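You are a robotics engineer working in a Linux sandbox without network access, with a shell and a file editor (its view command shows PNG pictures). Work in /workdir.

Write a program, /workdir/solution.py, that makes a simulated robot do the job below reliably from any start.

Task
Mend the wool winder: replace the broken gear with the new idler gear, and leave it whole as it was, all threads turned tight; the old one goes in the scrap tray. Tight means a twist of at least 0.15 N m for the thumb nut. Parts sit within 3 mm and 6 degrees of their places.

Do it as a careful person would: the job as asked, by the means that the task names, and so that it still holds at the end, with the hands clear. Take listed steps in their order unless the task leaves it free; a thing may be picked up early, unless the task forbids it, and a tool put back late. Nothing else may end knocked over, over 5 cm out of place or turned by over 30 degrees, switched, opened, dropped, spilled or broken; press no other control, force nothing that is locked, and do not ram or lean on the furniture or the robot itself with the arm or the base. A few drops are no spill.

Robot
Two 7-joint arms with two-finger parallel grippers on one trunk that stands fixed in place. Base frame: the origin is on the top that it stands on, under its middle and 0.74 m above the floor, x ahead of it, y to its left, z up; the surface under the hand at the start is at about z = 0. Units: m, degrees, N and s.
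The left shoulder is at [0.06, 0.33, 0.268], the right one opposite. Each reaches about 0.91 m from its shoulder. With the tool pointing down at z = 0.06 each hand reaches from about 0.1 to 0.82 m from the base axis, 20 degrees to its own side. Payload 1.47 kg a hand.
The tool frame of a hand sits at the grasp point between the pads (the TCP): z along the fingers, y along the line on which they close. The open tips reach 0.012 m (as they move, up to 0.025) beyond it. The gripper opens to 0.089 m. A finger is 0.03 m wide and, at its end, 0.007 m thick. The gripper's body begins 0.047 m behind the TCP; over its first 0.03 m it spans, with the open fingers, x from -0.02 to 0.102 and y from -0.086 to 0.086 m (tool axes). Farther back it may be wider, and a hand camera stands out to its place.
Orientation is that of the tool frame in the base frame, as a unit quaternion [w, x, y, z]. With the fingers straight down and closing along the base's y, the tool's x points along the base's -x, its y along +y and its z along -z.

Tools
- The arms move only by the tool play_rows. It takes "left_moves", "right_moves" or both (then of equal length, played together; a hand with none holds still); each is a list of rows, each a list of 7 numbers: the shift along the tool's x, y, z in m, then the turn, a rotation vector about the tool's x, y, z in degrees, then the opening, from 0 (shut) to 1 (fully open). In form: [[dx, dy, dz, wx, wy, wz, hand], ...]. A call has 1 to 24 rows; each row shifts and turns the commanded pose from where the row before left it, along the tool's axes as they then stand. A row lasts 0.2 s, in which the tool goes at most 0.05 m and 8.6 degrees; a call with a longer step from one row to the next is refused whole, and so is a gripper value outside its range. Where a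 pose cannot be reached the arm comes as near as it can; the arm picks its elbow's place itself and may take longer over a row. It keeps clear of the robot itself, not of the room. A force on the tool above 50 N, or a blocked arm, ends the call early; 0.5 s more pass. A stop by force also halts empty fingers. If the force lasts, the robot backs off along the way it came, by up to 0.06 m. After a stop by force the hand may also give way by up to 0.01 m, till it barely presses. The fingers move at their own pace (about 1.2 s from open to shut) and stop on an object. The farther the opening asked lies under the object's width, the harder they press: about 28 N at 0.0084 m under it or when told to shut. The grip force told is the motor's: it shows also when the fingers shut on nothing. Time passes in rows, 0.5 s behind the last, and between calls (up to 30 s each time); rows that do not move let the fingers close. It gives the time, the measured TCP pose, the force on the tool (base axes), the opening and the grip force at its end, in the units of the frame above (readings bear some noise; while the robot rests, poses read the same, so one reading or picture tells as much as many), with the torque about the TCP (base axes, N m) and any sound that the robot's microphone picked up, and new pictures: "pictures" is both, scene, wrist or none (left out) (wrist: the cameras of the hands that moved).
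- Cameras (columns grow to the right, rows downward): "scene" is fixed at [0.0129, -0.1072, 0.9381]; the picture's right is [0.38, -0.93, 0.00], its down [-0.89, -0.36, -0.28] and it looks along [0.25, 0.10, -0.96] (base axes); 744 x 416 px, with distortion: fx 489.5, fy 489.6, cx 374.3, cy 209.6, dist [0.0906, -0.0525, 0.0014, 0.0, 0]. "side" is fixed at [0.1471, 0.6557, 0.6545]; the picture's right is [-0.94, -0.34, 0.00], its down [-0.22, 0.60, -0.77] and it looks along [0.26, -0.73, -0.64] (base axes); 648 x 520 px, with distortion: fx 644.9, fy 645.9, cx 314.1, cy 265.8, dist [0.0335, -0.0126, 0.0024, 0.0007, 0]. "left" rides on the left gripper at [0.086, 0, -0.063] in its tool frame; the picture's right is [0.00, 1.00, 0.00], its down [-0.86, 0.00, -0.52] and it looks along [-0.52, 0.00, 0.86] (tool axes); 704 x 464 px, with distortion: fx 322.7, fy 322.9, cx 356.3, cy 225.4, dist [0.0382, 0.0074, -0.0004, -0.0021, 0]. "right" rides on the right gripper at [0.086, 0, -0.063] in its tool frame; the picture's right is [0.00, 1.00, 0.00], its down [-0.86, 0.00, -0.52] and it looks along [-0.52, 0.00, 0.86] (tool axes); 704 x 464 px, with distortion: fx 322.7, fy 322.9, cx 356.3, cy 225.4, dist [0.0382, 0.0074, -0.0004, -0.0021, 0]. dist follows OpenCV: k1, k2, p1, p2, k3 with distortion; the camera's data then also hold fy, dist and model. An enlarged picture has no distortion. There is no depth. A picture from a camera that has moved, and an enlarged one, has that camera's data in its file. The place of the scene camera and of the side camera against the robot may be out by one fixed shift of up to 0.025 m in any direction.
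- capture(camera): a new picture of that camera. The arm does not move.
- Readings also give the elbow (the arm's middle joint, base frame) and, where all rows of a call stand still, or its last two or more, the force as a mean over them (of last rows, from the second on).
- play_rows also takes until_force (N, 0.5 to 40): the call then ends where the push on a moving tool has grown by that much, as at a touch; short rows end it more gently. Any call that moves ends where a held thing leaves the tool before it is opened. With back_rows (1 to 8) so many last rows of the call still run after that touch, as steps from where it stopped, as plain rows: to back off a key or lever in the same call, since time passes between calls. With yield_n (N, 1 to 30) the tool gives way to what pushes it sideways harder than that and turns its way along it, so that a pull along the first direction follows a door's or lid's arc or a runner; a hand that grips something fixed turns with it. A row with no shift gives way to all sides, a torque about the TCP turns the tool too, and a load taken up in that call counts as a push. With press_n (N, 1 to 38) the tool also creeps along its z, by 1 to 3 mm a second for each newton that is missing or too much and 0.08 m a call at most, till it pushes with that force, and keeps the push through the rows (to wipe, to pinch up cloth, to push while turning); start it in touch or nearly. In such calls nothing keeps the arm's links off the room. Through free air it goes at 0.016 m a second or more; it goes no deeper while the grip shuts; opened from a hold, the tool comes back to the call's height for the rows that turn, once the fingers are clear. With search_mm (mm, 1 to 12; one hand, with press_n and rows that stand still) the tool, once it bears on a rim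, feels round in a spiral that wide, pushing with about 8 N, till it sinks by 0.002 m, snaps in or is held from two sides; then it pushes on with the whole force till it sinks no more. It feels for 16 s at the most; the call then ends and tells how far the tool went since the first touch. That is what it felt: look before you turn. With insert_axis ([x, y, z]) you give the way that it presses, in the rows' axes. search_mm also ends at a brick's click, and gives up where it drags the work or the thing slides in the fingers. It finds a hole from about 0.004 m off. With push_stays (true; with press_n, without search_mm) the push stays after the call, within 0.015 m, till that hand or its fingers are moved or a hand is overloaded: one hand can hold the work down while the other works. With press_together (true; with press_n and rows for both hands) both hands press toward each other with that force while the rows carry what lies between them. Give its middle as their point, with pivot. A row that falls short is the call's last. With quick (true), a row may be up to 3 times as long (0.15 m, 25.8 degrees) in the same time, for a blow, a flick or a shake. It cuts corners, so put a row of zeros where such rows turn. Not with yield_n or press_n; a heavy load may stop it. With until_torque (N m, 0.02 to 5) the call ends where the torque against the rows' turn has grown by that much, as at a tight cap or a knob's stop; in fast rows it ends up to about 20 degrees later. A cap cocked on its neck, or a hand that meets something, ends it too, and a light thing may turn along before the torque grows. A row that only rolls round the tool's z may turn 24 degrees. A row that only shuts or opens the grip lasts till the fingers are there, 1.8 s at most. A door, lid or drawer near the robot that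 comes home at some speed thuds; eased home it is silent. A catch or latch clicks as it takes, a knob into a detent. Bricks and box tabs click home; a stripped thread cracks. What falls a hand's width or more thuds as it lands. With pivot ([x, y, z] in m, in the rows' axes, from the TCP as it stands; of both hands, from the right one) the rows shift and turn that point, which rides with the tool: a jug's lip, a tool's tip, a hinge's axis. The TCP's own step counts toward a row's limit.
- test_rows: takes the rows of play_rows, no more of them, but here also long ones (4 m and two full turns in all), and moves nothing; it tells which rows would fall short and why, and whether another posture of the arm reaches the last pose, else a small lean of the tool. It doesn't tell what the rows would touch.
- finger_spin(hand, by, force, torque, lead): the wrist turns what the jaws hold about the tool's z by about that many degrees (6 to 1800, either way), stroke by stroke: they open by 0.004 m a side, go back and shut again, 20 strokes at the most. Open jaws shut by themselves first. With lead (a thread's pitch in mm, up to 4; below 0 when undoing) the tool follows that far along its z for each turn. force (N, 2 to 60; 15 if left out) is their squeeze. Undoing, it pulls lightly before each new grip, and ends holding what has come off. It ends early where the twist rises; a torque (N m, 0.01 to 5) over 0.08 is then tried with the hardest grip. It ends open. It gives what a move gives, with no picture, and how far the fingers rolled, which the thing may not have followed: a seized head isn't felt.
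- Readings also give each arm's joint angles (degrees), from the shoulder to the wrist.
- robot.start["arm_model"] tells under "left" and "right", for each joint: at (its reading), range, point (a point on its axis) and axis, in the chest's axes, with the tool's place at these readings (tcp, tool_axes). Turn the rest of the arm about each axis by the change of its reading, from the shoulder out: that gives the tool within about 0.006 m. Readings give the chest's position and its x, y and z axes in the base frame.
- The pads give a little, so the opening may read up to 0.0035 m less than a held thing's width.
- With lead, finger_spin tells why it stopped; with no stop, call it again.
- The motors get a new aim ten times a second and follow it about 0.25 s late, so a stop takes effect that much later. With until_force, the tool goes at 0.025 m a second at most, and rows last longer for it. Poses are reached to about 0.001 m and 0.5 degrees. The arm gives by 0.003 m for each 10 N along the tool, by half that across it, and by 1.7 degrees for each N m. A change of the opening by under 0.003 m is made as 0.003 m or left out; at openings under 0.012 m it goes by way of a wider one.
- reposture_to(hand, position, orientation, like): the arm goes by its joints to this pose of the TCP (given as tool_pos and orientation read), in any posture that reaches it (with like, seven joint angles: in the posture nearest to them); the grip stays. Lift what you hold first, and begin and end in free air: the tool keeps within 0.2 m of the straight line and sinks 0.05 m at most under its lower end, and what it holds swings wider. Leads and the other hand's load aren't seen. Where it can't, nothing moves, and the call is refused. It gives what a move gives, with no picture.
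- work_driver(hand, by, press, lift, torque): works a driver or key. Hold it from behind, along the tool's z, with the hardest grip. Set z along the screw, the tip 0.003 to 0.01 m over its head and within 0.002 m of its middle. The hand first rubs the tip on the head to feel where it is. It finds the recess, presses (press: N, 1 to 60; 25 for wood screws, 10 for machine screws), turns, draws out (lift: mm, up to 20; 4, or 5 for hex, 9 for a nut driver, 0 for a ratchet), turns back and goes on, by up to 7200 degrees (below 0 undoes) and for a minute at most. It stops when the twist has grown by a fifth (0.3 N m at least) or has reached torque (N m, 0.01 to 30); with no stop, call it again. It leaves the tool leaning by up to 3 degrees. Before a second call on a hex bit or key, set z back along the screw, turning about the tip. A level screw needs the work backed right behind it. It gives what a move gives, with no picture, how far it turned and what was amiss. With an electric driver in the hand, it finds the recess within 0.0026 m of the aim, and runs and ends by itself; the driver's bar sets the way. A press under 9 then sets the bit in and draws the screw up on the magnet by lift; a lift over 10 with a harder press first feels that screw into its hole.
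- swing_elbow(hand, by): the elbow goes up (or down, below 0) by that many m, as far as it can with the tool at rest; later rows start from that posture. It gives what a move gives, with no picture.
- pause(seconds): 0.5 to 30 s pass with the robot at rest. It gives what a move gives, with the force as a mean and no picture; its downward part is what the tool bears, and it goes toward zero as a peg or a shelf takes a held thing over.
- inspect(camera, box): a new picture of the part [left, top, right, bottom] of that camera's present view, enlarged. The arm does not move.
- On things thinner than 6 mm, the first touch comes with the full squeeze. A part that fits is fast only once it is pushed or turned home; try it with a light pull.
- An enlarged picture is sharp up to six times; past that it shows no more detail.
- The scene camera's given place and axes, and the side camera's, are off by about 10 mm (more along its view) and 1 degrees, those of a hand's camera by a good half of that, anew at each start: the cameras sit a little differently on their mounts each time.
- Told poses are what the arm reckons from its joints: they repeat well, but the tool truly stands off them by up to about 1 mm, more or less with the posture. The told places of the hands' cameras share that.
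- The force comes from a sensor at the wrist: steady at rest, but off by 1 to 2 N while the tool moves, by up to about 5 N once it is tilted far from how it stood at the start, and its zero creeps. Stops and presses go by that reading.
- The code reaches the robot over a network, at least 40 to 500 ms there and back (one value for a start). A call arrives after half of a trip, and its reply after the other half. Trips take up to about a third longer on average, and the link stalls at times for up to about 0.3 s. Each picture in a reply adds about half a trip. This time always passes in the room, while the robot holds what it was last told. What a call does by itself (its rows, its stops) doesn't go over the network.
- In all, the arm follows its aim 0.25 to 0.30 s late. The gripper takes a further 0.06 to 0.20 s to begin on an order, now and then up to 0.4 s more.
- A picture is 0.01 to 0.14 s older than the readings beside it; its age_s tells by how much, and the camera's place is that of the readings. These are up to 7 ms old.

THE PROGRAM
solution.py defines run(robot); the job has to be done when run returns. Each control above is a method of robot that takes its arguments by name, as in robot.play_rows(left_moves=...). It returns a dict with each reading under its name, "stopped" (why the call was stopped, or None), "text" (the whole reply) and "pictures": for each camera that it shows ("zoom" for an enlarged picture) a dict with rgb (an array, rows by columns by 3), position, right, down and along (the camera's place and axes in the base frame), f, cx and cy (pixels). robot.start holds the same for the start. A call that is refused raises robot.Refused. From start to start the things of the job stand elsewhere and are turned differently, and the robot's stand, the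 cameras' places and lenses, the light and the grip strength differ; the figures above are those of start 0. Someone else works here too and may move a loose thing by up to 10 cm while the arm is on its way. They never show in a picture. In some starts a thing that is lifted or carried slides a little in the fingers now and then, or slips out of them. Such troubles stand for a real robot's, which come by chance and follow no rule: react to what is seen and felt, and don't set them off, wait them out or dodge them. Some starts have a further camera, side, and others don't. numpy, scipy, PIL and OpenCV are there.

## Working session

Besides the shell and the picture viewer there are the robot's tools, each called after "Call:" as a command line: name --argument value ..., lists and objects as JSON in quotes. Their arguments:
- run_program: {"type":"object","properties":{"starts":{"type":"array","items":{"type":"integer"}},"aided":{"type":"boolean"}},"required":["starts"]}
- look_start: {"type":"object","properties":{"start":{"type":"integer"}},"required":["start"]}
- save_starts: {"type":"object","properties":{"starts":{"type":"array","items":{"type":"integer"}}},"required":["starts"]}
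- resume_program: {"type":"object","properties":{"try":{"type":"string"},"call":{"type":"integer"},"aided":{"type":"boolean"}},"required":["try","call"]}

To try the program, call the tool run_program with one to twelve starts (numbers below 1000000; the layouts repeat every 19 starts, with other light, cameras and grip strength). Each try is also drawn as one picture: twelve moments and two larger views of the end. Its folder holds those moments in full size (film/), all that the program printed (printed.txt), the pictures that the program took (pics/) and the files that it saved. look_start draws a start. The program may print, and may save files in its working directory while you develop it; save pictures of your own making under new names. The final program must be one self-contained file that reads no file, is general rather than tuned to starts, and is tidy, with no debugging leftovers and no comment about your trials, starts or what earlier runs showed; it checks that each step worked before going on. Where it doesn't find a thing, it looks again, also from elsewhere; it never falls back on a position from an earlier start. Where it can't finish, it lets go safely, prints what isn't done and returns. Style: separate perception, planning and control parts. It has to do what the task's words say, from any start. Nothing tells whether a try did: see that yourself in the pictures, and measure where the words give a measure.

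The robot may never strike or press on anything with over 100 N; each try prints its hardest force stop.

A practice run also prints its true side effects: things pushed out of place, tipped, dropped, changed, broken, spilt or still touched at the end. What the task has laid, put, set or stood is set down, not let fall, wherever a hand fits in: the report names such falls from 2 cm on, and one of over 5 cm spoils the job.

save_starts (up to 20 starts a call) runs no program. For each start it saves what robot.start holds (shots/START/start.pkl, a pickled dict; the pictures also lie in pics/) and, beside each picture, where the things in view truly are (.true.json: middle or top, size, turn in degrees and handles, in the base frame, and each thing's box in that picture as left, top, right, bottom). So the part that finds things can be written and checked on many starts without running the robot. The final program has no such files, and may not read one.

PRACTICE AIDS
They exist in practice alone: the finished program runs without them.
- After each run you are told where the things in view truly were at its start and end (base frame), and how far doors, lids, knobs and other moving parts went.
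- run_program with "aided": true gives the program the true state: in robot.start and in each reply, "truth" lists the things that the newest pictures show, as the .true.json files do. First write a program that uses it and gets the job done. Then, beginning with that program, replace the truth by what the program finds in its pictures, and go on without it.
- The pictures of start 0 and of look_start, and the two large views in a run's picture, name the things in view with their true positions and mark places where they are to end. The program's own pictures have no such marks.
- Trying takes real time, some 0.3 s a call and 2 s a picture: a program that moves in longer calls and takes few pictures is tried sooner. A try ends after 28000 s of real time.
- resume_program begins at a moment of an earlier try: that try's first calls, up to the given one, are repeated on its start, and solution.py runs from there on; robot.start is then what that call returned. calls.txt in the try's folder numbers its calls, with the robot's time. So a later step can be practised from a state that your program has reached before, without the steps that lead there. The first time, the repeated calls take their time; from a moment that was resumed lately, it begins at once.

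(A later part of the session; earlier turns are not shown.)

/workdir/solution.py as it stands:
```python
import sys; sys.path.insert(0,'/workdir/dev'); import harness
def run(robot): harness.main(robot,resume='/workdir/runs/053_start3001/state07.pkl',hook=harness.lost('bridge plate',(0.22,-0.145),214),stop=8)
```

```bash
cd /workdir; sh dev/mkcore.sh; cp dev/core.py solution.py; cat dev/mkcore.sh; cat dev/harness.py; cat dev/p1_geometry.py dev/p2_solids.py
```

```text
cd /workdir/dev; cat $(ls p[0-9]*_*.py | sort) > core.py
"""dev only: logging wrapper"""
import sys,time,json,pickle,traceback,os,warnings; warnings.simplefilter("ignore",DeprecationWarning)
sys.path.insert(0,'/workdir/dev')
import numpy as np, core
from core import *
np.set_printoptions(suppress=True,precision=2,linewidth=200)
LOG=None
def log(*a):
    LOG.write(' '.join(str(x) for x in a)+'\n'); LOG.flush()
def fmt(T):
    e=Rotation.from_matrix(T[:3,:3]).as_euler('xyz',degrees=True)
    return '(%.2f %.2f %.2f | %.1f %.1f %.1f)'%(*(T[:3,3]*1000),*e)
class Proxy:
    def __init__(s,robot,n=0):
        s._r=robot; s.start=robot.start; s.Refused=robot.Refused; s.n=n; s.truth={}; s.job=None; s.handled=set(); s.p=0
    def __getattr__(s,name):
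        if name.startswith('__'): raise AttributeError(name)
        f=getattr(s._r,name)
        def call(**kw):
            s.n+=1
            fr=sys._getframe(1); names=[]
            while fr and len(names)<9:
                n=fr.f_code.co_name
                if n not in('ask','act','play','attempt','run','main','<module>','w'): names.append(n)
                if n=='attempt': break
                fr=fr.f_back
            where='/'.join(names[::-1])
            try:
                key=[k for k in kw if k.endswith('_moves')]
                hand=s.job and key and [h for h in s.job.crew.hands if h.side==key[0][:-6]][0]
                if name=='play_rows' and s.p and hand.load and 'travel' in names and s.left>0 and s.rng.random()<s.p:
                    rows=kw[key[0]]; k=int(s.rng.integers(0,len(rows))); s.left-=1
                    op=min(1,(hand.width+0.012)/FULL_OPENING)
                    more=(rows[k:]+[[0]*7]*3)[:3]
                    f(**{key[0]:(rows[:k]+[r[:6]+[op] for r in more])[-24:] if k<=21 else rows[:21]+[r[:6]+[op] for r in rows[21:24]]})
                    f(**{key[0]:[[0]*6+[op]]*2}); r=f(**{key[0]:[[0]*6+[rows[0][6]]]}); s.n+=2
                    log('    STRESS DROP',hand.load.name,'row',k,'of',len(rows))
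                else: r=f(**kw)
            except s.Refused as e:
                log('#%d'%s.n,where,name,'REFUSED',e); raise
            for t in r.get('truth',[]) or []:
                o=s.truth.get(t['name'])
                if o and not (s.job and any(k.load and NAMES.get(k.load.name,k.load.name)==t['name'] for k in s.job.crew.hands)) and 'centre' in t and 'centre' in o and t['name'] not in('padded arm',) and np.linalg.norm(np.subtract(o['centre'],t['centre']))>0.006 and t['name'] not in s.handled: log('    MOVED',t['name'],o['centre'],o.get('yaw'),'->',t['centre'],t.get('yaw'),t.get('tilt'))
                s.truth[t['name']]=t; s.handled.discard(t['name'])
            if s.job:
                for k in s.job.crew.hands:
                    if k.load: s.handled.add(NAMES.get(k.load.name,k.load.name))
            if name in('capture','inspect'): log('#%d'%s.n,where,name,kw.get('camera'),kw.get('box','')); s.fresh={t['name'] for t in r.get('truth',[]) or []}; return r
            if name=='test_rows': log('#%d'%s.n,where,name,r['text'][:200].replace('\n',' ')); return r
            h='left' if 'left_moves' in kw or kw.get('hand')=='left' else 'right'
            w,x,y,z=r[h+'_orientation']; T=pose(r[h+'_tool_pos'],Rotation.from_quat([x,y,z,w]).as_matrix())@DOWN
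            ex=[l[:260] for l in r['text'].split('\n') if not l.startswith(('t:','left_','right_','chest','left joints','right joints'))]
            ex=[l if 'changed by as much' not in l else 'TOUCH' for l in ex]
            z0=np.zeros(6)
            if s.job: z0=[k for k in s.job.crew.hands if k.side==h][0].zero
            j=r[h+'_joint angles']
            log('#%d'%s.n,'%.0fs'%r['t'],where,h[0],fmt(T),'F',np.round(r[h+'_ft_force']-z0[:3],1),'Tz %.3f'%(r[h+'_torque'][2]-z0[5]),'w %.1f/%.0f'%(r[h+'_grip_width']*1000,r[h+'_finger_force']),'j3 %.0f j7 %.0f'%(j[2],j[6]),*ex)
            return r
        return call
NAMES={'cone':'winding cone','new gear':'idler gear','winder':'broken gear'}
def install(P):
    fs=core.fit_shape; rec=core.recognise; cand=core.Search.candidates; rk=core.rank
    def fit_shape(views,shape,guess,*a,**k):
        f=fs(views,shape,guess,*a,**k); P.fits.append(f)
        if sys._getframe(1).f_code.co_name not in('recognise','polish','<genexpr>'): log('    fit winder',fmt(f.pose),'score %.2f n %d'%(f.score,f.count),'mount',k['mount'].step*[1000,1000,1000,1,1,1] if k.get('mount') else '')
        return f
    def recognise(view,thing,guesses,*a,**k):
        P.fits=[]; t0=time.process_time(); T=rec(view,thing,guesses,*a,**k)
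        if not P.fits: log('    rec',thing.name,'no guesses'); return T
        f=max(P.fits,key=lambda f:f.score)
        t=P.truth.get(NAMES.get(thing.name,thing.name)); tr=''
        if t: tr='mid %s TRUE %s yaw %s tilt %s'%(carry(f.pose,thing.shape.middle)*1000,np.array(t['centre'])*1000,t.get('yaw'),t.get('tilt'))
        log('    rec',thing.name,'OK' if T is not None else 'NO',fmt(f.pose),'d',difference(guesses[0],f.pose)*[1000,1000,1000,1,1,1],'score %.2f n %d tint %.2f'%(f.score,f.count,tint_share(view,thing,f.pose)),'fits %d %.1fs'%(len(P.fits),time.process_time()-t0),tr)
        return T
    def candidates(self,*a,**k):
        t=time.process_time(); c=cand(self,*a,**k); log('    cand',self.thing.name,[(*np.round(T[:2,3]*1000).astype(int).tolist(),round(heading(T))) for T in c],'%.1fs'%(time.process_time()-t)); return c
    def rank(bench,choices,but=None):
        t=time.process_time(); r=rk(bench,choices,but)
        log('    rank %d of %d'%(len(r),len(choices)),*[('%s %s pen %.1f str %.1f'%(c.hand.side[0],fmt(c.pose@DOWN),c.penalty,c.hand.strain(c.pose)),(c.detail.side,c.detail.pitch) if isinstance(c.detail,Grasp) else '') for c in r[:1]],'%.1fs'%(time.process_time()-t)); return r
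    core.fit_shape=fit_shape; core.recognise=recognise; core.Search.candidates=candidates; core.rank=rank; P.fits=[]
def lost(name,place,call):
    def hook(job,P):
        p=[p for p in job.bench.parts if p.name==name][0]; p.pose=None; p.last_seen=np.array(place); P.n=call
        for h in job.crew.hands: h.opening=h.width
    return hook
def dump(job,name):
    link=job.crew.link; r=link.robot; link.robot=None; rep=link.reply; link.reply={k:v for k,v in rep.items() if k!='pictures'}
    pickle.dump(job,open(name,'wb')); link.robot=r; link.reply=rep
def load(name):
    job=pickle.load(open(name,'rb')); b=job.bench; f=Bench()
    held={h.side:(h.load.pinches.index(h.pinch) if h.load else None) for h in job.crew.hands}
    for o,n in zip(b.parts+[b.tray,b.winder],f.parts+[f.tray,f.winder]):
        for k,v in n.__dict__.items():
            if k not in("pose","last_seen","seated") or k not in o.__dict__: setattr(o,k,v)
    for k,v in f.__dict__.items(): b.__dict__.setdefault(k,v)
    p=b.parts[0]; T,ls=p.pose,p.last_seen; b.note(p,p.seated); p.pose,p.last_seen=T,ls
    return job
def chart(job,name):
    h=job.bench.heights(); im=cv2.applyColorMap(np.clip(np.sqrt(h/0.3)*255,0,255).astype(np.uint8),cv2.COLORMAP_JET); im[h==0]=255
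    cv2.imwrite(name,im[::-1,::-1])
def main(robot,resume=None,stop=None,hook=None,p=0,most=4,seed=0):
    global LOG
    LOG=open('log.txt','w'); first=0
    P=Proxy(robot); install(P)
    if resume:
        job=load(resume); first=job.step_no; P.n=job.call_no; job.crew.link.robot=P
        if 'right_tool_pos' in robot.start: job.crew.link.reply=robot.start
    else: job=Job(P)
    P.job=job; P.p=p; P.left=most; P.rng=np.random.default_rng(int(np.asarray(robot.start["pictures"]["scene"]["rgb"] if "scene" in robot.start.get("pictures",{}) else 0).sum())+seed)
    def say(*a):
        log('PRINT',*a); print('#%d'%P.n,*a); job.call_no=P.n; dump(job,'setback%03d.pkl'%P.n)
        if 'slipped' in a[0] or 'show' in a[0] or 'moved' in a[0]:
            P.capture(camera='scene'); P.capture(camera='right')
            log('    TRUTH',[(t['name'],t['centre'],t.get('yaw'),t.get('tilt')) for t in P.truth.values() if t['name'] in ('winding cone','crank','thumb nut','bridge plate','broken gear','idler gear','scrap tray')])
    core.print=say
    steps=job.steps(); t0=time.time()
    own=hook(job,P) if hook else None
    if resume and 'setback' in resume: job.back_off(False)
    if own: steps=own; first=0
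    for i,(name,step) in enumerate(steps):
        if i<first: continue
        if i==stop: break
        job.step_no=i; job.call_no=P.n; dump(job,'state%02d.pkl'%i); log('=== step',i,name,'call',P.n,'real %.0f cpu %.0f'%(time.time()-t0,time.process_time()))
        try:
            if not job.attempt(step): print('GAVE UP at',name); job.give_up(); break
        except Exception: print(traceback.format_exc()[-900:]); log(traceback.format_exc()); break
        finally: chart(job,'chart%02d.png'%i)
        if 'truth' in robot.start: P.capture(camera='scene')
    else: print('DONE',P.n,'calls')
    job.step_no=i; job.call_no=P.n; dump(job,'state_end.pkl')
"""Mend the wool winder: strip it down to its gears, swap the idler, and build it up again."""
from collections import namedtuple
from functools import cache, cached_property, partial
from itertools import cycle, product

import cv2
import numpy as np
from scipy import ndimage
from scipy.spatial.transform import Rotation

MM = 0.001
UP = np.array([0.0, 0.0, 1.0])


# ======================================================================================
# Geometry: poses are 4 x 4 matrices, lengths are in m, angles in degrees
# ======================================================================================

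def pose(position=(0, 0, 0), rotation=None):
    T = np.eye(4)
    T[:3, 3] = position
    if rotation is not None:
        T[:3, :3] = rotation
    return T


def turn(axis, degrees):
    """A pure rotation about 'x', 'y', 'z' or a unit vector."""
    axis = np.eye(3)['xyz'.index(axis)] if isinstance(axis, str) else np.asarray(axis, float)
    return pose(rotation=Rotation.from_rotvec(axis * np.radians(degrees)).as_matrix())


def upright(x, y, z, yaw):
    return pose((x, y, z)) @ turn('z', yaw)


def inverse(T):
    return pose(-T[:3, :3].T @ T[:3, 3], T[:3, :3].T)


def carry(T, points):
    return np.asarray(points, float) @ T[:3, :3].T + T[:3, 3]


def shifted(T, shift):
    return pose(T[:3, 3] + shift, T[:3, :3])


def raised(T, height):
    return shifted(T, UP * height)


def nudged(T, step):
    """T shifted by step[:3] and turned about its own origin by step[3:], both in outer axes."""
    return pose(T[:3, 3] + step[:3], Rotation.from_rotvec(step[3:], degrees=True).as_matrix() @ T[:3, :3])


def difference(A, B):
    """The step that nudges A into B."""
    spin = Rotation.from_matrix(B[:3, :3] @ A[:3, :3].T).as_rotvec(degrees=True)
    return np.concatenate([B[:3, 3] - A[:3, 3], spin])


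def swing(A, B):
    return np.linalg.norm(difference(A, B)[3:])


def much_the_same(A, B):
    return distance(A[:3, 3], B[:3, 3]) < 0.006 and swing(A, B) < 15


def heading(T):
    return np.degrees(np.arctan2(T[1, 0], T[0, 0]))


def lean(T):
    return np.degrees(np.arccos(np.clip(T[2, 2], -1, 1)))


def levelled(T):
    return upright(*T[:3, 3], heading(T))


def slid(T, eye, rise):
    """T moved along the line of sight from the eye, so far that it rises by that much."""
    ray = eye - T[:3, 3]
    return shifted(T, ray * rise / ray[2])


def level_at(T, eye, height):
    return levelled(slid(T, eye, height - T[2, 3]))


def wrap(angle, period=360.0):
    return (angle + period / 2) % period - period / 2


def unit(v):
    v = np.asarray(v, float)
    return v / np.maximum(np.linalg.norm(v, axis=-1, keepdims=True), 1e-12)


def flat(T):
    return T[:2, 3]


def distance(a, b):
    return float(np.linalg.norm(np.asarray(a) - np.asarray(b)))


# ======================================================================================
# Solids: what the things look like, as edges to find and convex pieces that hide or collide
# ======================================================================================

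class Convex:
    """A convex piece between two matching polygons."""

    def __init__(self, lower, upper):
        self.corners = np.vstack([lower, upper])
        middle = self.corners.mean(axis=0)
        sides = np.cross(np.roll(lower, -1, axis=0) - lower + np.roll(upper, -1, axis=0) - upper, upper - lower)
        cap = np.cross(lower - middle, np.roll(lower, -1, axis=0) - middle).sum(axis=0)
        normals = unit(np.vstack([sides, cap, cap]))
        anchors = np.vstack([lower, lower[0], upper[0]])
        self.normals = normals * np.sign(((anchors - middle) * normals).sum(axis=1))[:, None]
        self.offsets = (self.normals * anchors).sum(axis=1)
        self.middle = middle
        self.radius = np.linalg.norm(self.corners - middle, axis=1).max()

    @cached_property
    def skin(self):
        """Points spread over its surface."""
        spacing = np.clip(self.radius / 7, 3 * MM, 10 * MM)
        lower, upper = np.split(self.corners, 2)
        tips = [np.broadcast_to(cap.mean(axis=0), cap.shape) for cap in (lower, upper)]
        loops = [a + (b - a) * share for a, b in ((tips[0], lower), (lower, upper), (upper, tips[1]))
                 for share in np.linspace(0, 1, 2 + int(np.linalg.norm(b - a, axis=1).max() / spacing))]
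        points = np.vstack([self.corners] + [trace(loop, spacing)[0] for loop in loops])
        return points[np.unique(np.rint(points / (0.7 * spacing)), axis=0, return_index=True)[1]]

    def hides(self, points, eye, grow):
        """Whether the piece, grown by so much, stands between the eye and each point."""
        at_point = points @ self.normals.T - self.offsets - grow
        at_eye = self.normals @ eye - self.offsets - grow
        with np.errstate(divide='ignore', invalid='ignore'):
            crossing = at_point / (at_point - at_eye)
        enter = np.where(at_point > 0, np.where(at_eye > 0, 2.0, crossing), 0.0).max(axis=1)
        leave = np.where((at_point <= 0) & (at_eye > 0), crossing, 1.0).min(axis=1)
        return enter < leave


def ring(radius, z, count, centre=(0, 0)):
    a = np.arange(count) * 2 * np.pi / count
    return np.column_stack([centre[0] + radius * np.cos(a), centre[1] + radius * np.sin(a), np.full(count, z)])


def lifted(outline, z):
    return np.column_stack([outline, np.full(len(outline), z)])


def box(x0, x1, y0, y1, z0, z1):
    """A box given in mm."""
    outline = np.array([[x0, y0], [x1, y0], [x1, y1], [x0, y1]]) * MM
    return Convex(lifted(outline, z0 * MM), lifted(outline, z1 * MM))


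def rounded(x0, x1, half_width, radius):
    """The outline of a rectangle with round corners, in mm."""
    a = np.radians(np.linspace(0, 90, 5))
    centres = [(x1 - radius, half_width - radius), (x0 + radius, half_width - radius),
               (x0 + radius, radius - half_width), (x1 - radius, radius - half_width)]
    return np.vstack([c + radius * np.column_stack([np.cos(a + k * np.pi / 2), np.sin(a + k * np.pi / 2)])
                      for k, c in enumerate(centres)])


def toothed(count, flank):
    """The outline of a gear with a tooth on +y; flank lists (radius, half thickness) from root to tip, in mm."""
    tooth = [(r, -w) for r, w in flank] + [(r, w) for r, w in flank[::-1]]
    angles = np.pi / 2 + np.arange(count) * 2 * np.pi / count
    return np.array([[r * np.cos(a) - w * np.sin(a), r * np.sin(a) + w * np.cos(a)] for a in angles for r, w in tooth])


def trace(loop, spacing):
    """Points along a closed polygon, and their directions."""
    spans = np.roll(loop, -1, axis=0) - loop
    counts = np.maximum(1, np.round(np.linalg.norm(spans, axis=1) / spacing)).astype(int)
    side = np.repeat(np.arange(len(loop)), counts)
    share = np.concatenate([(np.arange(n) + 0.5) / n for n in counts])
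    return loop[side] + spans[side] * share[:, None], unit(spans[side])


def circle(radius, z, spacing, centre=(0, 0)):
    points = ring(radius, z, max(16, int(2 * np.pi * radius / spacing)), centre)
    return points, np.cross(UP, unit(points - [centre[0], centre[1], z]))


class Lathe:
    """A turned body: a profile of (radius, height) in mm, with sharp rims at the listed profile points."""

    def __init__(self, profile, rims=()):
        self.profile = np.array(profile, float) * MM
        self.rings = [(circle(r, z, np.clip(r / 10, 0.7 * MM, 1.5 * MM)), i in rims)
                      for i, (r, z) in enumerate(self.profile)]
        self.spans = [(a, b) for a, b in zip(self.profile, self.profile[1:]) if b[1] > a[1]]
        self.pieces = [Convex(ring(*a, 16), ring(*b, 16)) for a, b in self.spans]

    def edges(self, eye):
        return self._rims(eye) + self._flanks(eye)

    def _rims(self, eye):
        """Sharp rims, and the stretches of the others where the surface turns away from the eye."""
        slopes = np.vstack([(1, 0), np.diff(self.profile, axis=0), (-1, 0)])
        found = []
        for ((points, directions), sharp), below, above in zip(self.rings, slopes, slopes[1:]):
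            outward = ((eye - points)[:, :2] * unit(points[:, :2])).sum(axis=1)
            facing = [dz * outward > dr * (eye[2] - points[0, 2]) for dr, dz in (below, above)]
            bulges = below[0] * above[1] > below[1] * above[0]
            keep = sharp | (bulges & (facing[0] != facing[1]))
            found.append((points[keep], directions[keep]))
        return found

    def _flanks(self, eye):
        found = []
        for (r0, z0), (r1, z1) in self.spans:
            grazing = (r0 + (r1 - r0) / (z1 - z0) * (eye[2] - z0)) / max(np.hypot(eye[0], eye[1]), 1e-9)
            count = int(np.hypot(r1 - r0, z1 - z0) / (1.5 * MM))
            if abs(grazing) < 0.95 and count:
                for a in np.arctan2(eye[1], eye[0]) + np.arccos(grazing) * np.array([1, -1]):
                    start = np.array([r0 * np.cos(a), r0 * np.sin(a), z0])
                    span = np.array([r1 * np.cos(a), r1 * np.sin(a), z1]) - start
                    found.append((start + np.outer((np.arange(count) + 0.5) / count, span),
                                  np.tile(unit(span), (count, 1))))
        return found


class Slab:
    """A flat body: an outline between two heights, with round holes (x, y, radius), all in mm.

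    Where the outline is not convex, a disc stands in for the body."""

    def __init__(self, outline, z0, z1, holes=(), convex=True, spacing=2.0):
        outline = np.asarray(outline) * MM
        self.heights = (z0 * MM, z1 * MM)
        self.rims = [trace(lifted(outline, z), spacing * MM) for z in self.heights]
        self.holes = [[circle(r * MM, z, 1.0 * MM, (x * MM, y * MM)) for x, y, r in holes] for z in self.heights]
        self.convex = convex
        solid = outline if convex else ring(np.linalg.norm(outline, axis=1).max(), 0, 18)[:, :2]
        self.pieces = [Convex(*[lifted(solid, z) for z in self.heights])]

    def edges(self, eye):
        near = int(eye[2] > np.mean(self.heights))
        return [self.rims[near]] + self.holes[near] + ([self.rims[1 - near]] if self.convex else [])


class Wall:
    """A wall round a convex outline, its inner face nearer to the origin by a share; lengths in mm."""

    def __init__(self, outline, share, z0, z1):
        outer, inner = outline * MM, outline * MM * (1 - share)
        self.rims = [trace(lifted(face, z1 * MM), 3 * MM) for face in (outer, inner)]
        spans = np.stack([outer, np.roll(outer, -1, axis=0), np.roll(inner, -1, axis=0), inner], axis=1)
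        self.pieces = [Convex(lifted(span, z0 * MM), lifted(span, z1 * MM)) for span in spans]

    def edges(self, eye):
        return self.rims


class Block:
    """Convex pieces with no edges to look for."""

    def __init__(self, *pieces):
        self.pieces = pieces

    def edges(self, eye):
        return []


class Placed:
    """A solid or a whole shape, moved to a pose."""

    def __init__(self, solid, T):
        self.solid, self.pose = solid, T
        self.pieces = [Convex(*np.split(carry(T, piece.corners), 2)) for piece in solid.pieces]

    def edges(self, eye):
        return [(carry(self.pose, points), directions @ self.pose[:3, :3].T)
                for points, directions in self.solid.edges(carry(inverse(self.pose), eye))]


class Shape:
    """A rigid thing made of solids, in its own frame."""

    def __init__(self, *solids):
        self.solids = solids
        self.pieces = [piece for solid in solids for piece in solid.pieces]
        self.corners = np.vstack([piece.corners for piece in self.pieces])
        self.middle = (self.corners.min(axis=0) + self.corners.max(axis=0)) / 2
        self.radius = np.linalg.norm(self.corners - self.middle, axis=1).max()

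    @cached_property
    def skin(self):
        return np.vstack([piece.skin for piece in self.pieces])

    def bottom(self, T):
        """The height of its lowest point at that pose."""
        return (self.corners @ T[2, :3]).min() + T[2, 3]

    def grounded(self, T):
        """The pose, turned as T is, in which it touches the level 0 with its middle over the origin."""
        return shifted(T, [*-carry(T, self.middle)[:2], -self.bottom(T)])

    def edges(self, eye):
        """Its rims and outlines as seen from the eye, each as points and their directions."""
        return [edge for solid in self.solids for edge in solid.edges(eye)]


def hidden(points, eye, bodies):
    """Which points the bodies hide; a body is (pieces, pose, margin)."""
    covered = np.zeros(len(points), bool)
    for pieces, T, margin in bodies:
        back = inverse(T)
        local, local_eye = carry(back, points), carry(back, eye)
        rays = unit(local - local_eye)
        for piece in pieces:
            miss = np.linalg.norm(np.cross(rays, piece.middle - local_eye), axis=1)
            near = np.flatnonzero(~covered & (miss < piece.radius + 2 * abs(margin)))
            if len(near):
                covered[near] = piece.hides(local[near], local_eye, margin)
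    return covered
```

```bash
cd /workdir; cat dev/p3_things.py dev/p4_fit.py
```

```text
# ======================================================================================
# The things of the job. The winder's frame has its origin under the stud, x toward the crank
# ======================================================================================

def at(x=0.0, y=0.0, z=0.0):
    """A pure shift, given in mm."""
    return pose(np.array([x, y, z]) * MM)


DRIVE_X, SPINDLE_X = 48.3, -35.6


def shaft(radius, shoulder):
    return Lathe([(radius, 30), (radius, shoulder), (5, shoulder), (5, shoulder + 9), (4.1, shoulder + 10.3)], (1, 4))


BASE = Slab(rounded(-131.3, 118.5, 49.7, 11.5), 0, 15.5, spacing=4)
FRAME = Shape(BASE, Lathe([(4.9, 16), (4.9, 31.5), (3, 31.5), (3, 48.6), (2, 49.6)], (4,)),
              Placed(shaft(7, 58), at(DRIVE_X)), Placed(shaft(6, 56), at(SPINDLE_X)),
              *[Placed(Lathe([(5, 16), (5, 31.7)], (1,)), at(x)) for x in (-61.3, 86.8)],
              Block(box(-105, -101, -2, 2, 16, 110), box(-115, -100, -8, 8, 108, 127)))
DRIVE_GEAR = Shape(Slab(toothed(20, [(22.1, 2.0), (25.0, 1.85), (27.4, 0.9)]), 0, 12, convex=False))
SPINDLE_GEAR = Shape(Slab(toothed(10, [(9.3, 1.7), (12.6, 1.8), (14.6, 1.0)]), 0, 12, convex=False))
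IDLER = Shape(Slab(toothed(18, [(19.5, 1.75), (22.3, 1.72), (24.87, 0.85)]), 0, 12, [(0, 0, 6.2)], convex=False))
PLATE = Shape(Slab(rounded(-69, 93, 16, 6), 0.1, 8.7, holes=[(DRIVE_X, 0, 8.3), (0, 0, 4.2), (SPINDLE_X, 0, 7.3)]))
NUT = Shape(Lathe([(4.15, 0), (8, 0), (8, 2.9), (12.25, 5.3), (12.25, 12.8), (11.4, 13.9), (4.15, 13.9)],
                  (0, 1, 2, 3, 5, 6)))
CRANK_ARM = Shape(Lathe([(10.2, 0), (10.9, 0.7), (10.9, 17.3), (9.95, 18.3)], (3,)),
                  Slab(rounded(9, 35.5, 6.8, 1.5), 0.9, 8))
CRANK_KNOB = Lathe([(4.9, 8), (5, 12.3), (7.5, 17), (8, 19.35), (8, 35), (7.35, 37), (4.1, 38.5)])
CRANK = Shape(CRANK_ARM, Placed(CRANK_KNOB, at(30)))
CONE_AXIS = at(-9.6, 0, 19.7) @ turn('y', 18)
CONE_BODY = Lathe([(14, 0), (30, 5.65), (30, 8.4), (18.9, 9.4), (14.9, 74.8), (13.5, 76.5)], (1, 2, 3, 4, 5))
CONE_SLIT = Slab([(-15.8, -0.6), (15.8, -0.6), (15.8, 0.6), (-15.8, 0.6)], 68.5, 76.7, spacing=0.7)
CONE = Shape(Lathe([(18.7, 0), (19.5, 0.8), (19.5, 16)], (1,)), Placed(Shape(CONE_BODY, CONE_SLIT), CONE_AXIS))
TRAY_FLOOR = 0.004
TRAY = Shape(Block(*Slab(rounded(-48, 48, 48, 12), 0, TRAY_FLOOR / MM).pieces),
             Wall(rounded(-50, 50, 50, 13.3), 0.05, 0, 18))

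TRUNK = Shape(Lathe([(52, 0), (52, 45)]), Block(box(-120, 78, -34, 34, 0, 120), box(-25, 25, -25, 25, 0, 900)),
              *[Placed(Lathe([(66, 0), (66, 15), (55, 15), (55, 360)]), at(60, y)) for y in (-330, 330)])
HOUSING = Shape(Block(box(-22, 22, -53, 53, -80, -47), box(-52, 38, -55, 55, -200, -80),
                      box(-55, 55, -55, 55, -300, -200), box(38, 110, -16, 16, -110, -58)))

FULL_OPENING = 0.0888
DOWN = turn('y', 180)


def fingertip(opening):
    """How far the fingers reach beyond the TCP."""
    return np.interp(opening, [0, 0.022, 0.032, 0.05, 0.07, FULL_OPENING],
                     [0.0242, 0.0249, 0.0248, 0.0228, 0.0183, 0.0123])


@cache
def fingers(opening):
    """Pads, their backs, knuckles and links, in the tool's frame."""
    inner, tip = opening / 2 / MM, fingertip(opening) / MM
    one_side = [(16, 0, 7, tip - 42, tip), (8, 0, 15, tip - 42, tip - 9), (13, 0, 24, tip - 62, tip - 41),
                (7, 20, 38, tip - 80, tip - 51), (7, 30, 54 - inner / 4, tip - 100, tip - 63)]
    return Shape(Block(*[box(-half, half, *sorted((side * (inner + y0), side * (inner + y1))), z0, z1)
                         for half, y0, y1, z0, z1 in one_side for side in (1, -1)]))


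def pointing_down(position, yaw, pitch=0.0):
    """A tool pose; at yaw 0 the camera is on the side of -x, and a pitch above 0 raises it."""
    return upright(*position, yaw) @ DOWN @ turn('y', pitch)


def twist(T):
    """The tool's yaw about the vertical, with its lean taken out."""
    return np.degrees(np.arctan2(-T[1, 0] - T[0, 1], T[1, 1] - T[0, 0]))


def slant(T):
    """How far the tool leans from pointing straight down."""
    return 180 - lean(T)


def backed(T, length):
    """The tool's pose drawn back upward, within the planes of its fingers."""
    across = T[:3, 1]
    return shifted(T, unit(UP - across * across[2]) * length)


class Pinch:
    """Two opposite faces of a part, on the y axis of a frame. Their width and the fingers' depth past the frame are
    given in mm; the taper is how much narrower they get for each length along its z."""

    def __init__(self, frame, width, depth, taper=0.0):
        self.frame, self.width, self.depth, self.taper = frame, width * MM, depth * MM, taper


def all_round(frame, count, *sizes):
    return [Pinch(frame @ turn('z', 180 * k / count), *sizes) for k in range(count)]


class Thing:
    """A thing to be found: its shape and tint, and the turn about its axis after which it looks the same."""

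    def __init__(self, name, shape, tint, period, tinted=None):
        self.name, self.shape, self.tint, self.period = name, shape, tint, period
        self.tinted = tinted or shape
        self.pose = None
        self.last_seen = None

    @property
    def likeness(self):
        """How closely it has to match where something else may stand. Small things are the most easily mistaken."""
        return 0.72 if self.shape.radius < 0.02 else 0.62

    def lose(self):
        if self.pose is not None:
            self.last_seen, self.pose = flat(self.pose), None

    def twins(self, T):
        """The poses in which it looks just as it does in that one."""
        return [T @ turn('z', yaw) for yaw in np.arange(0, 360, self.period or 5)]

    def nearest_twin(self, T, other):
        return min(self.twins(T), key=partial(swing, other))

    def stances(self):
        """Standing over the origin, at every turn that looks different."""
        return [turn('z', yaw) for yaw in np.arange(0, max(self.period, 1), 7.5)]


class Part(Thing):
    """A part of the winder: its seat there, where it can be held (the usual way first), from what lean it rights
    itself, and how it is fixed."""

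    def __init__(self, name, shape, tint, period, seat, pinches, steady, fixing=None, tinted=None):
        super().__init__(name, shape, tint, period, tinted)
        self.seat, self.pinches, self.steady, self.fixing = seat, pinches, steady, fixing
        self.seated = False
        self.snags = []                                # the tool's poses in which picking it up has failed

    def tumbles(self):
        """For each way in which it may have tipped over, its poses at all turns. Flat parts have two like faces."""
        groups = [self.stances()]
        for angle in (25, 50, 75, 100, 125, 150, 180) if self.fixing else (20, 40):
            count = max(1, round(12 * np.sin(np.radians(angle)))) if self.period == 360 else 1
            for way in np.arange(count) * 360 / count:
                tipped = self.shape.grounded(turn('y', angle) @ turn('z', way))
                groups.append([turn('z', yaw) @ tipped for yaw in range(0, 360, 15)])
        return groups


def make_parts():
    """The parts in the order in which they come off, then the new gear. Round bodies are held by their facets."""
    cone = all_round(CONE_AXIS @ at(z=31.9) @ turn('z', 7.5), 12, 35.3, 6, 0.122)
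    crank = [Pinch(at(z=9) @ turn('z', 11.25), 21.7, 7), Pinch(at(13.5, 0, 16) @ turn('z', 90), 48.9, 6)]
    nut = all_round(at(z=8.75), 24, 23.6, 4.6)
    plate = [Pinch(at(x, 0, 4.4), 32, 2.2) for x in (12, -15, 39)]
    broken_gear = all_round(at(z=6), 9, 49.6, 3.5)
    new_gear = all_round(at(z=6) @ turn('z', -10), 9, 49, 3.5)
    return [Part('cone', CONE, 'red', 360, at(SPINDLE_X, 0, 56), cone, 6, 'click'),
            Part('crank', CRANK, 'red', 360, at(DRIVE_X, 0, 58), crank, 18, 'click', CRANK_ARM),
            Part('thumb nut', NUT, 'yellow', 0, at(z=40.6), nut, 24, 'thread'),
            Part('bridge plate', PLATE, 'pale', 360, at(z=32), plate, 6),
            Part('broken gear', IDLER, 'yellow', 20, at(z=18), broken_gear, 15),
            Part('new gear', IDLER, 'pale', 20, at(z=18), new_gear, 15)]


def winder_with(parts):
    """The winder's frame and its two black gears, with these parts on their seats."""
    return Shape(FRAME, Placed(DRIVE_GEAR, at(DRIVE_X, 0, 18)),
                 Placed(SPINDLE_GEAR, at(SPINDLE_X, 0, 18) @ turn('z', 90)),
                 *[Placed(part.shape, part.seat) for part in parts])


# ======================================================================================
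# Perception: cameras, and fitting shapes to the edges in their pictures
# ======================================================================================

class Mount:
    """What is learnt about a camera: its true place as a step in its own axes, and the bench's colour in it."""

    def __init__(self):
        self.step = np.zeros(6)
        self.bench = None


class View:
    """One picture, with its camera and the bodies, such as fingers, that stand in it."""

    def __init__(self, picture, mount=None, blockers=()):
        axes = np.column_stack([picture['right'], picture['down'], picture['along']])
        self.told = pose(picture['position'], Rotation.from_matrix(axes).as_matrix())
        self.mount = mount or Mount()
        self.blockers = list(blockers)
        self.rgb = np.asarray(picture['rgb'])
        self.size = np.array(self.rgb.shape[1::-1])
        self.focal = np.array([picture['f'], picture.get('fy', picture['f'])])
        self.centre = np.array([picture['cx'], picture['cy']])
        self.dist = np.asarray(picture.get('dist', np.zeros(5)), float)

    @cached_property
    def channels(self):
        """Brightness and two colour differences, to find edges in."""
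        red, green, blue = np.sqrt(self.rgb.astype(np.float32) / 255).transpose(2, 0, 1)
        return np.dstack([(red + green + blue) / 3, 2 * (red - green), 1.4 * (green - blue)])

    @cached_property
    def tints(self):
        """Masks of the pixels by tint. Colours count against the bench's, the commonest in a camera's first view."""
        level = np.log(cv2.GaussianBlur(self.rgb.astype(np.float32), (0, 0), 0.9) + 8)
        chroma = level[..., [0, 2]] - level[..., [1]]
        if self.mount.bench is None:
            counts, a, b = np.histogram2d(*chroma.reshape(-1, 2).T, bins=100, range=[[-1, 1], [-1, 1]])
            i, j = np.unravel_index(ndimage.gaussian_filter(counts, 1.0).argmax(), counts.shape)
            self.mount.bench = np.array([a[i], b[j]]) + 0.01
        redder, bluer = (chroma - self.mount.bench).transpose(2, 0, 1)
        bench = np.hypot(redder / 0.07, bluer / 0.14) < 1
        red = redder > 0.62
        yellow = ~red & (bluer < -0.05 - 0.7 * np.maximum(redder, 0.25))
        pale = ~bench & ~yellow & (redder < 0.27) & (level[..., 1] > np.log(60))
        return {'bench': bench, 'any': ~bench, 'red': red, 'yellow': yellow, 'pale': pale}

    @property
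    def camera(self):
        return self.told @ nudged(np.eye(4), self.mount.step)

    @property
    def eye(self):
        return self.camera[:3, 3]

    def project(self, points, camera=None):
        local = carry(inverse(self.camera if camera is None else camera), np.atleast_2d(points))
        depth = np.maximum(local[:, 2], 1e-4)
        x, y = np.clip(local[:, 0] / depth, -1.6, 1.6), np.clip(local[:, 1] / depth, -1.6, 1.6)
        k1, k2, p1, p2, k3 = self.dist
        r2 = x * x + y * y
        scale = 1 + r2 * (k1 + r2 * (k2 + r2 * k3))
        return self.centre + self.focal * np.column_stack([x * scale + 2 * p1 * x * y + p2 * (r2 + 2 * x * x),
                                                           y * scale + p1 * (r2 + 2 * y * y) + 2 * p2 * x * y])

    def covered(self, bodies):
        """The mask of the pixels that the bodies cover."""
        columns, rows = np.meshgrid(*[np.arange(1.5, n, 4) for n in self.size])
        matrix = np.array([[self.focal[0], 0, self.centre[0]], [0, self.focal[1], self.centre[1]], [0, 0, 1]])
        plain = cv2.undistortPoints(np.dstack([columns, rows]).reshape(-1, 1, 2), matrix, self.dist)[:, 0]
        coarse = hidden(carry(self.camera, 2 * lifted(plain, 1.0)), self.eye, bodies).reshape(rows.shape)
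        return cv2.resize(coarse.astype(np.uint8), tuple(self.size), interpolation=cv2.INTER_NEAREST) > 0

    def inside(self, pixels, border=0):
        return np.all((pixels >= border) & (pixels <= self.size - 1 - border), axis=-1)

    def pixels_per_metre(self, point):
        return self.focal[0] / max(carry(inverse(self.camera), point)[2], 0.02)


def sample(image, pixels, border=cv2.BORDER_REPLICATE):
    """The image's values at an array of pixel places, of two or three dimensions."""
    places = np.asarray(pixels, np.float32)
    grid = places.reshape(len(places), -1, 2)
    values = cv2.remap(image, grid, None, cv2.INTER_LINEAR, borderMode=border)
    return values.reshape(places.shape[:-1] + image.shape[2:])


class Match:
    """The edge points of a shape in one view, each with the picture's edge nearest to it."""

    def __init__(self, view, shape, T, others, reach):
        self.view = view
        points, tangents = map(np.vstack, zip(*shape.edges(carry(inverse(T), view.eye))))
        world = carry(T, points)
        pixels = view.project(world)
        along = view.project(world + 1e-4 * tangents @ T[:3, :3].T) - pixels
        scale = view.pixels_per_metre(carry(T, shape.middle))
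        keep = np.flatnonzero(view.inside(pixels, 4) & (np.linalg.norm(along, axis=1) > 2e-5 * scale))
        bodies = [(shape.pieces, T, -0.25 * MM)] + [(s.pieces, S, 0.5 * MM) for s, S in others] + view.blockers
        keep = keep[~hidden(world[keep], view.eye, bodies)]
        self.index, self.points, self.pixels = keep, points[keep], pixels[keep]
        self.normals = unit(along[keep]) @ [[0, 1], [-1, 0]]
        self.noise = np.hypot(0.4, 0.12 * MM * scale)
        self.scale = scale
        self.offsets, self.strength = np.zeros((2, len(keep)))
        if len(keep):
            self._search(max(2.5, reach * scale))
        self.targets = self.pixels + self.normals * self.offsets[:, None]

    def _search(self, reach):
        stride = max(0.5, reach / 14)
        steps = np.arange(-np.ceil(reach / stride) - 4, np.ceil(reach / stride) + 5) * stride
        across = self.pixels[:, None] + steps[None, :, None] * self.normals[:, None]
        sideways = (self.normals @ [[0, 1], [-1, 0]])[:, None] * max(0.8, 0.25 * MM * self.scale)
        profile = np.mean([sample(self.view.channels, across + k * sideways) for k in (-2, -1, 0, 1, 2)], axis=0)
        width = max(1.0, 0.8 / stride)
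        slope = np.linalg.norm(ndimage.gaussian_filter1d(profile, width, axis=1, order=1), axis=2) * width
        left, middle, right = slope[:, :-2], slope[:, 1:-1], slope[:, 2:]
        merit = middle / (middle + 0.03) * np.exp(-0.5 * (steps[1:-1] / (0.7 * reach)) ** 2)
        merit *= (middle >= left) & (middle > right) & (np.abs(steps[1:-1]) <= reach)
        best = (np.arange(len(merit)), merit.argmax(axis=1))
        peak = 0.5 * (left[best] - right[best]) / np.minimum(left[best] - 2 * middle[best] + right[best], -1e-9)
        self.offsets = steps[1:-1][best[1]] + np.clip(peak, -1, 1) * stride
        self.strength = np.clip((middle[best] - 0.004) / 0.012, 0, 1) * (merit[best] > 0)

    def misfit(self, T, camera):
        """How far each point lies off its picture edge, in units of the noise."""
        pixels = self.view.project(carry(T, self.points), camera)
        return ((pixels - self.targets) * self.normals).sum(axis=1) / self.noise


class Fit:
    """A fitted pose; score is the share of the edges in sight that lie on picture edges."""

    def __init__(self, T, matches):
        self.pose = T
        self.count = sum(len(m.points) for m in matches)
        on_edge = sum((m.strength * (np.abs(m.offsets) < 2.5 * m.noise)).sum() for m in matches)
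        self.score = on_edge / (self.count + 15)


ON_TOP = (0.02, 0.02, 1e-6, 1e-4, 1e-4, 20)     # how freely a pose may change: sliding on a level top
RESTING = (0.02, 0.02, 0.0007, 0.1, 0.1, 20)
UNCALIBRATED = (0.02, 0.02, 0.01, 1, 1, 10)
LOOSE = (0.02, 0.02, 0.02, 20, 20, 20)
STANDING_FAST = (0.002, 0.002, 0.001, 0.1, 0.1, 0.4)
ON_SEAT = (0.002, 0.002, 0.002, 1, 1, 4)
IN_FINGERS = (0.004, 0.0015, 0.004, 0.4, 8, 1.5)
NEAR = (4, 2.5, 1.5, 1, 0.7, 0.7)
FAR = (12, 8, 6, 4, 2.5, 1.5, 1)
FAIR_MATCH, GOOD_MATCH = 0.45, 0.58
MOUNT_PLAY = np.array([0.005, 0.005, 0.009, 0.7, 0.7, 0.7])
PROBE = np.array([1e-5, 1e-5, 1e-5, 1e-2, 1e-2, 1e-2])


def fit_shape(views, shape, guess, freedom=ON_TOP, reaches=NEAR, others=(), mount=None, axes=np.eye(3)):
    """Move the shape from the guess, as freely along the axes as told, until its edges lie on those of the pictures.

    The edges are sought within each of the reaches (mm) in turn. A mount that is given is fitted too."""
    def moved(state):
        return nudged(guess, (state[:6].reshape(2, 3) @ axes.T).ravel())

    def misfits(state, matches):
        T = moved(state)
        return np.concatenate([m.misfit(T, m.view.told @ nudged(np.eye(4), state[6:]) if m.view.mount is mount
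                                        else cameras[m.view]) for m in matches])

    state = np.concatenate([np.zeros(6), mount.step if mount else []])
    spread = np.concatenate([freedom, MOUNT_PLAY if mount else []])
    probes = np.diag(np.tile(PROBE, 2)[:len(state)])
    cameras = {view: view.camera for view in views}
    for reach in reaches:
        matches = [Match(view, shape, moved(state), others, reach * MM) for view in views]
        strength = np.concatenate([m.strength for m in matches])
        if strength.sum() < 8:
            break
        tolerance = np.concatenate([np.full(len(m.points), max(1.2, 0.3 * reach * MM * m.scale / m.noise))
                                    for m in matches])
        error = misfits(state, matches)
        slopes = np.column_stack([(misfits(state + probe, matches) - error) / probe.sum() for probe in probes])
        change = np.zeros(len(state))
        for _ in range(8):
            weight = strength / (1 + ((error + slopes @ change) / tolerance) ** 2) ** 2 / (2 * tolerance) ** 2
            change = -np.linalg.solve(slopes.T @ (slopes * weight[:, None]) + np.diag(spread ** -2.0),
                                      slopes.T @ (weight * error) + state * spread ** -2.0)
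        state = state + change
        if mount:
            mount.step = state[6:]
    return Fit(moved(state), [Match(view, shape, moved(state), others, 0.7 * MM) for view in views])
```

```bash
cd /workdir; cat dev/p5_find.py
```

```text
# ======================================================================================
# Perception: finding things by their outlines and tints
# ======================================================================================

class Grid:
    """Square cells on a level plane; the first index runs along x."""

    def __init__(self, low, high, cell):
        self.low, self.cell = np.asarray(low, float), cell
        self.shape = tuple(np.ceil((np.asarray(high) - self.low) / cell).astype(int) + 1)

    def points(self, z):
        i, j = np.indices(self.shape)
        return np.dstack([self.low[0] + i * self.cell, self.low[1] + j * self.cell, np.full(self.shape, z)])

    def index(self, points):
        cells = np.rint((points[..., :2] - self.low) / self.cell).astype(int)
        return np.clip(cells[..., 0], 0, self.shape[0] - 1), np.clip(cells[..., 1], 0, self.shape[1] - 1)

    def fill(self, image, points, value):
        """Paint the convex hull of the points."""
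        corners = np.rint((points[:, 1::-1] - self.low[::-1]) / self.cell * 16).astype(np.int32)
        cv2.fillConvexPoly(image, cv2.convexHull(corners), value, shift=4)

    def redraw(self, view, image, z):
        """The view's image as it falls on the cells at that height; 0 outside the picture."""
        pixels = view.project(self.points(z).reshape(-1, 3)).reshape(self.shape + (2,))
        return sample(image.astype(np.float32), pixels, cv2.BORDER_CONSTANT)


def disc(radius):
    return cv2.getStructuringElement(cv2.MORPH_ELLIPSE, (2 * int(round(radius)) + 1,) * 2)


def stencil(shape, T, eye, z, cell):
    """Weights that add up to 1 over the shape's outline, as the eye sees it on a plane, and to -1 just around it."""
    def fallen(points):
        return (eye + (points - eye) * (eye[2] - z) / np.maximum(eye[2] - points[:, 2:], 0.02))[:, :2]

    band = max(2, 0.006 / cell)
    half = (np.ceil(np.abs(fallen(carry(T, shape.corners))).max() / cell) + band + 2) * cell
    grid = Grid((-half, -half), (half - cell / 2,) * 2, cell)
    inside = np.zeros(grid.shape, np.uint8)
    for piece in shape.pieces:
        grid.fill(inside, fallen(carry(T, piece.corners)), 1)
    around = cv2.dilate(inside, disc(band + 1)) - cv2.dilate(inside, disc(1))
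    return (inside / inside.sum() - around / around.sum()).astype(np.float32)


class Search:
    """Where in one view a thing could be, by how well its outline covers pixels of its tint and stands out."""

    def __init__(self, view, thing, known):
        self.view, self.thing = view, thing
        blocked = view.covered(view.blockers)
        self.evidence = []
        for tint, shape in (('any', thing.shape), (thing.tint, thing.tinted)):
            explained = view.covered([(other.shape.pieces, other.pose, 0.002) for other in known
                                      if tint in ('any', other.tint)])
            self.evidence.append((np.where(blocked | explained, 0, np.where(view.tints[tint], 0.5, -0.5)), shape))

    def scan(self, centre, span, stances):
        """For the cells round the centre, the best merit of the stances (poses over the origin) and which has it."""
        shape = self.thing.shape
        cell = float(np.clip(shape.radius / 20, 0.001, 0.004))
        z = np.mean([carry(stance, shape.middle)[2] for stance in stances])
        grid = Grid(centre - span - 2 * shape.radius, centre + span + 2 * shape.radius, cell)
        merits = np.zeros((len(stances),) + grid.shape, np.float32)
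        for image, shape in self.evidence:
            plan = grid.redraw(self.view, image, z)
            for merit, stance in zip(merits, stances):
                weights = stencil(shape, stance, self.view.eye - [*centre, 0], z, cell)
                merit += cv2.filter2D(plan, -1, weights, borderType=cv2.BORDER_CONSTANT) / 2
        places = grid.points(0.0)
        merits[:, np.abs(places[..., :2] - centre).max(axis=2) > span] = 0
        return places, merits

    def likeliest(self, centre, span, stances):
        """The best merit (1 at most) of the stances near the centre, and the pose that has it."""
        places, merits = self.scan(centre, span, stances)
        k, i, j = np.unravel_index(merits.argmax(), merits.shape)
        return float(merits[k, i, j]), shifted(stances[k], places[i, j])

    def candidates(self, centre, span, count):
        """The likeliest few places of the thing, each as the pose in which it would stand there."""
        stances, radius = self.thing.stances(), self.thing.shape.radius
        places, merits = self.scan(np.asarray(centre, float), span, stances)
        best = merits.max(axis=0)
        found = []
        while len(found) < count and best.max() > 0.2:
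            peak = places[np.unravel_index(best.argmax(), best.shape)]
            best[np.linalg.norm(places - peak, axis=2) < radius] = 0
            found.append(self.likeliest(peak[:2], 0.01 + 0.4 * radius, stances))
        return [T for merit, T in sorted(found, key=lambda pair: -pair[0]) if merit > 0.25]

    def tumbles(self, centre, count=8):
        """The likeliest few poses of a part that lies near the centre any way up."""
        found = [self.likeliest(centre, 0.025, stances) for stances in self.thing.tumbles()]
        standing, middle = found[0][1], pose(self.thing.shape.middle)
        poses = [standing] + [T for _, T in sorted(found[1:], key=lambda pair: -pair[0])[:count]]
        ends_swapped = [T @ middle @ turn('z', 180) @ inverse(middle) for T in poses[:3] if self.thing.shape is PLATE]
        return poses + ends_swapped


def tint_share(view, thing, T):
    """The share of the thing's surface in sight that has its tint."""
    points = carry(T, thing.tinted.skin)
    pixels = view.project(points)
    seen = view.inside(pixels) & ~hidden(points, view.eye, view.blockers + [(thing.shape.pieces, T, -0.5 * MM)])
    return float(sample(view.tints[thing.tint].astype(np.float32), pixels[seen]).mean()) if seen.any() else 0.0


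HOPS = ([turn('z', side * angle) for angle in (3, 6, 10, 14) for side in (1, -1)] + [turn('y', 3), turn('y', -3)]
        + [pose(shift) for shift in np.vstack([np.eye(3), -np.eye(3)]) * 2 * MM])


def polish(view, part, best, others, freedom, axes):
    """Improve the fit of a part whose turn matters. A fit may cling to edges next to the right ones, so it is
    begun anew a hop away for as long as that helps."""
    frame = part.pinches[0].frame
    for _ in range(5):
        fit = max((fit_shape([view], part.shape, best.pose @ frame @ hop @ inverse(frame), freedom, NEAR[1:], others,
                             axes=axes) for hop in HOPS), key=lambda fit: fit.score)
        if fit.score < best.score + 0.015:
            break
        best = fit
    return best


def recognise(view, thing, guesses, others, freedom=ON_TOP, reaches=NEAR, axes=np.eye(3), least=FAIR_MATCH):
    """The thing's pose near one of the guesses, or None if the view doesn't show it there."""
    best = None
    for guess, yaw in product(guesses, (0, 7, -7) if thing.period == 20 else (0,)):
        fit = fit_shape([view], thing.shape, guess @ turn('z', yaw), freedom, reaches, others, axes=axes)
        if fit.score > (best.score if best else least) and tint_share(view, thing, fit.pose) > 0.25:
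            best, idle_turn = fit, 0 if thing.period else heading(inverse(guess) @ fit.pose)
            if best.score > (0.85 if freedom is LOOSE else 0.75):
                break
    if best and isinstance(thing, Part) and thing.period == 360 and freedom is not RESTING:
        best = polish(view, thing, best, others, freedom, axes)
    return best and best.pose @ turn('z', -idle_turn)


def surroundings(thing, T, margin):
    """The corners of a box round the thing."""
    corners = carry(T, thing.shape.corners)
    return np.vstack([corners + margin * step for step in np.vstack([np.eye(3)[:2], -np.eye(3)[:2]])])


def fit_mount(views, winder, known):
    """Fit the winder's pose together with the mount of the camera that took the views; gives the pose, or None."""
    mount = views[0].mount
    mount.step = np.zeros(6)
    equations, places = [], []
    for view in views:
        _, guess = Search(view, winder, known).likeliest(flat(winder.pose), 0.035, [turn('z', heading(winder.pose))])
        T = recognise(view, winder, [guess], [], UNCALIBRATED, FAR)
        if T is not None:
            equations.append(np.hstack([np.eye(3)[:, :2], -view.camera[:3, :3]]))
            places.append(T[:3, 3])
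    if len(places) >= 3:
        x, y, *mount.step[:3] = np.linalg.lstsq(np.vstack(equations), np.concatenate(places), rcond=None)[0]
        guess = upright(x, y, 0, heading(winder.pose))
        fit = fit_shape(views, winder.shape, guess, ON_TOP, NEAR[:2] + NEAR, mount=mount)
        if fit.score > GOOD_MATCH:
            return fit.pose
    mount.step = np.zeros(6)
    return None
```

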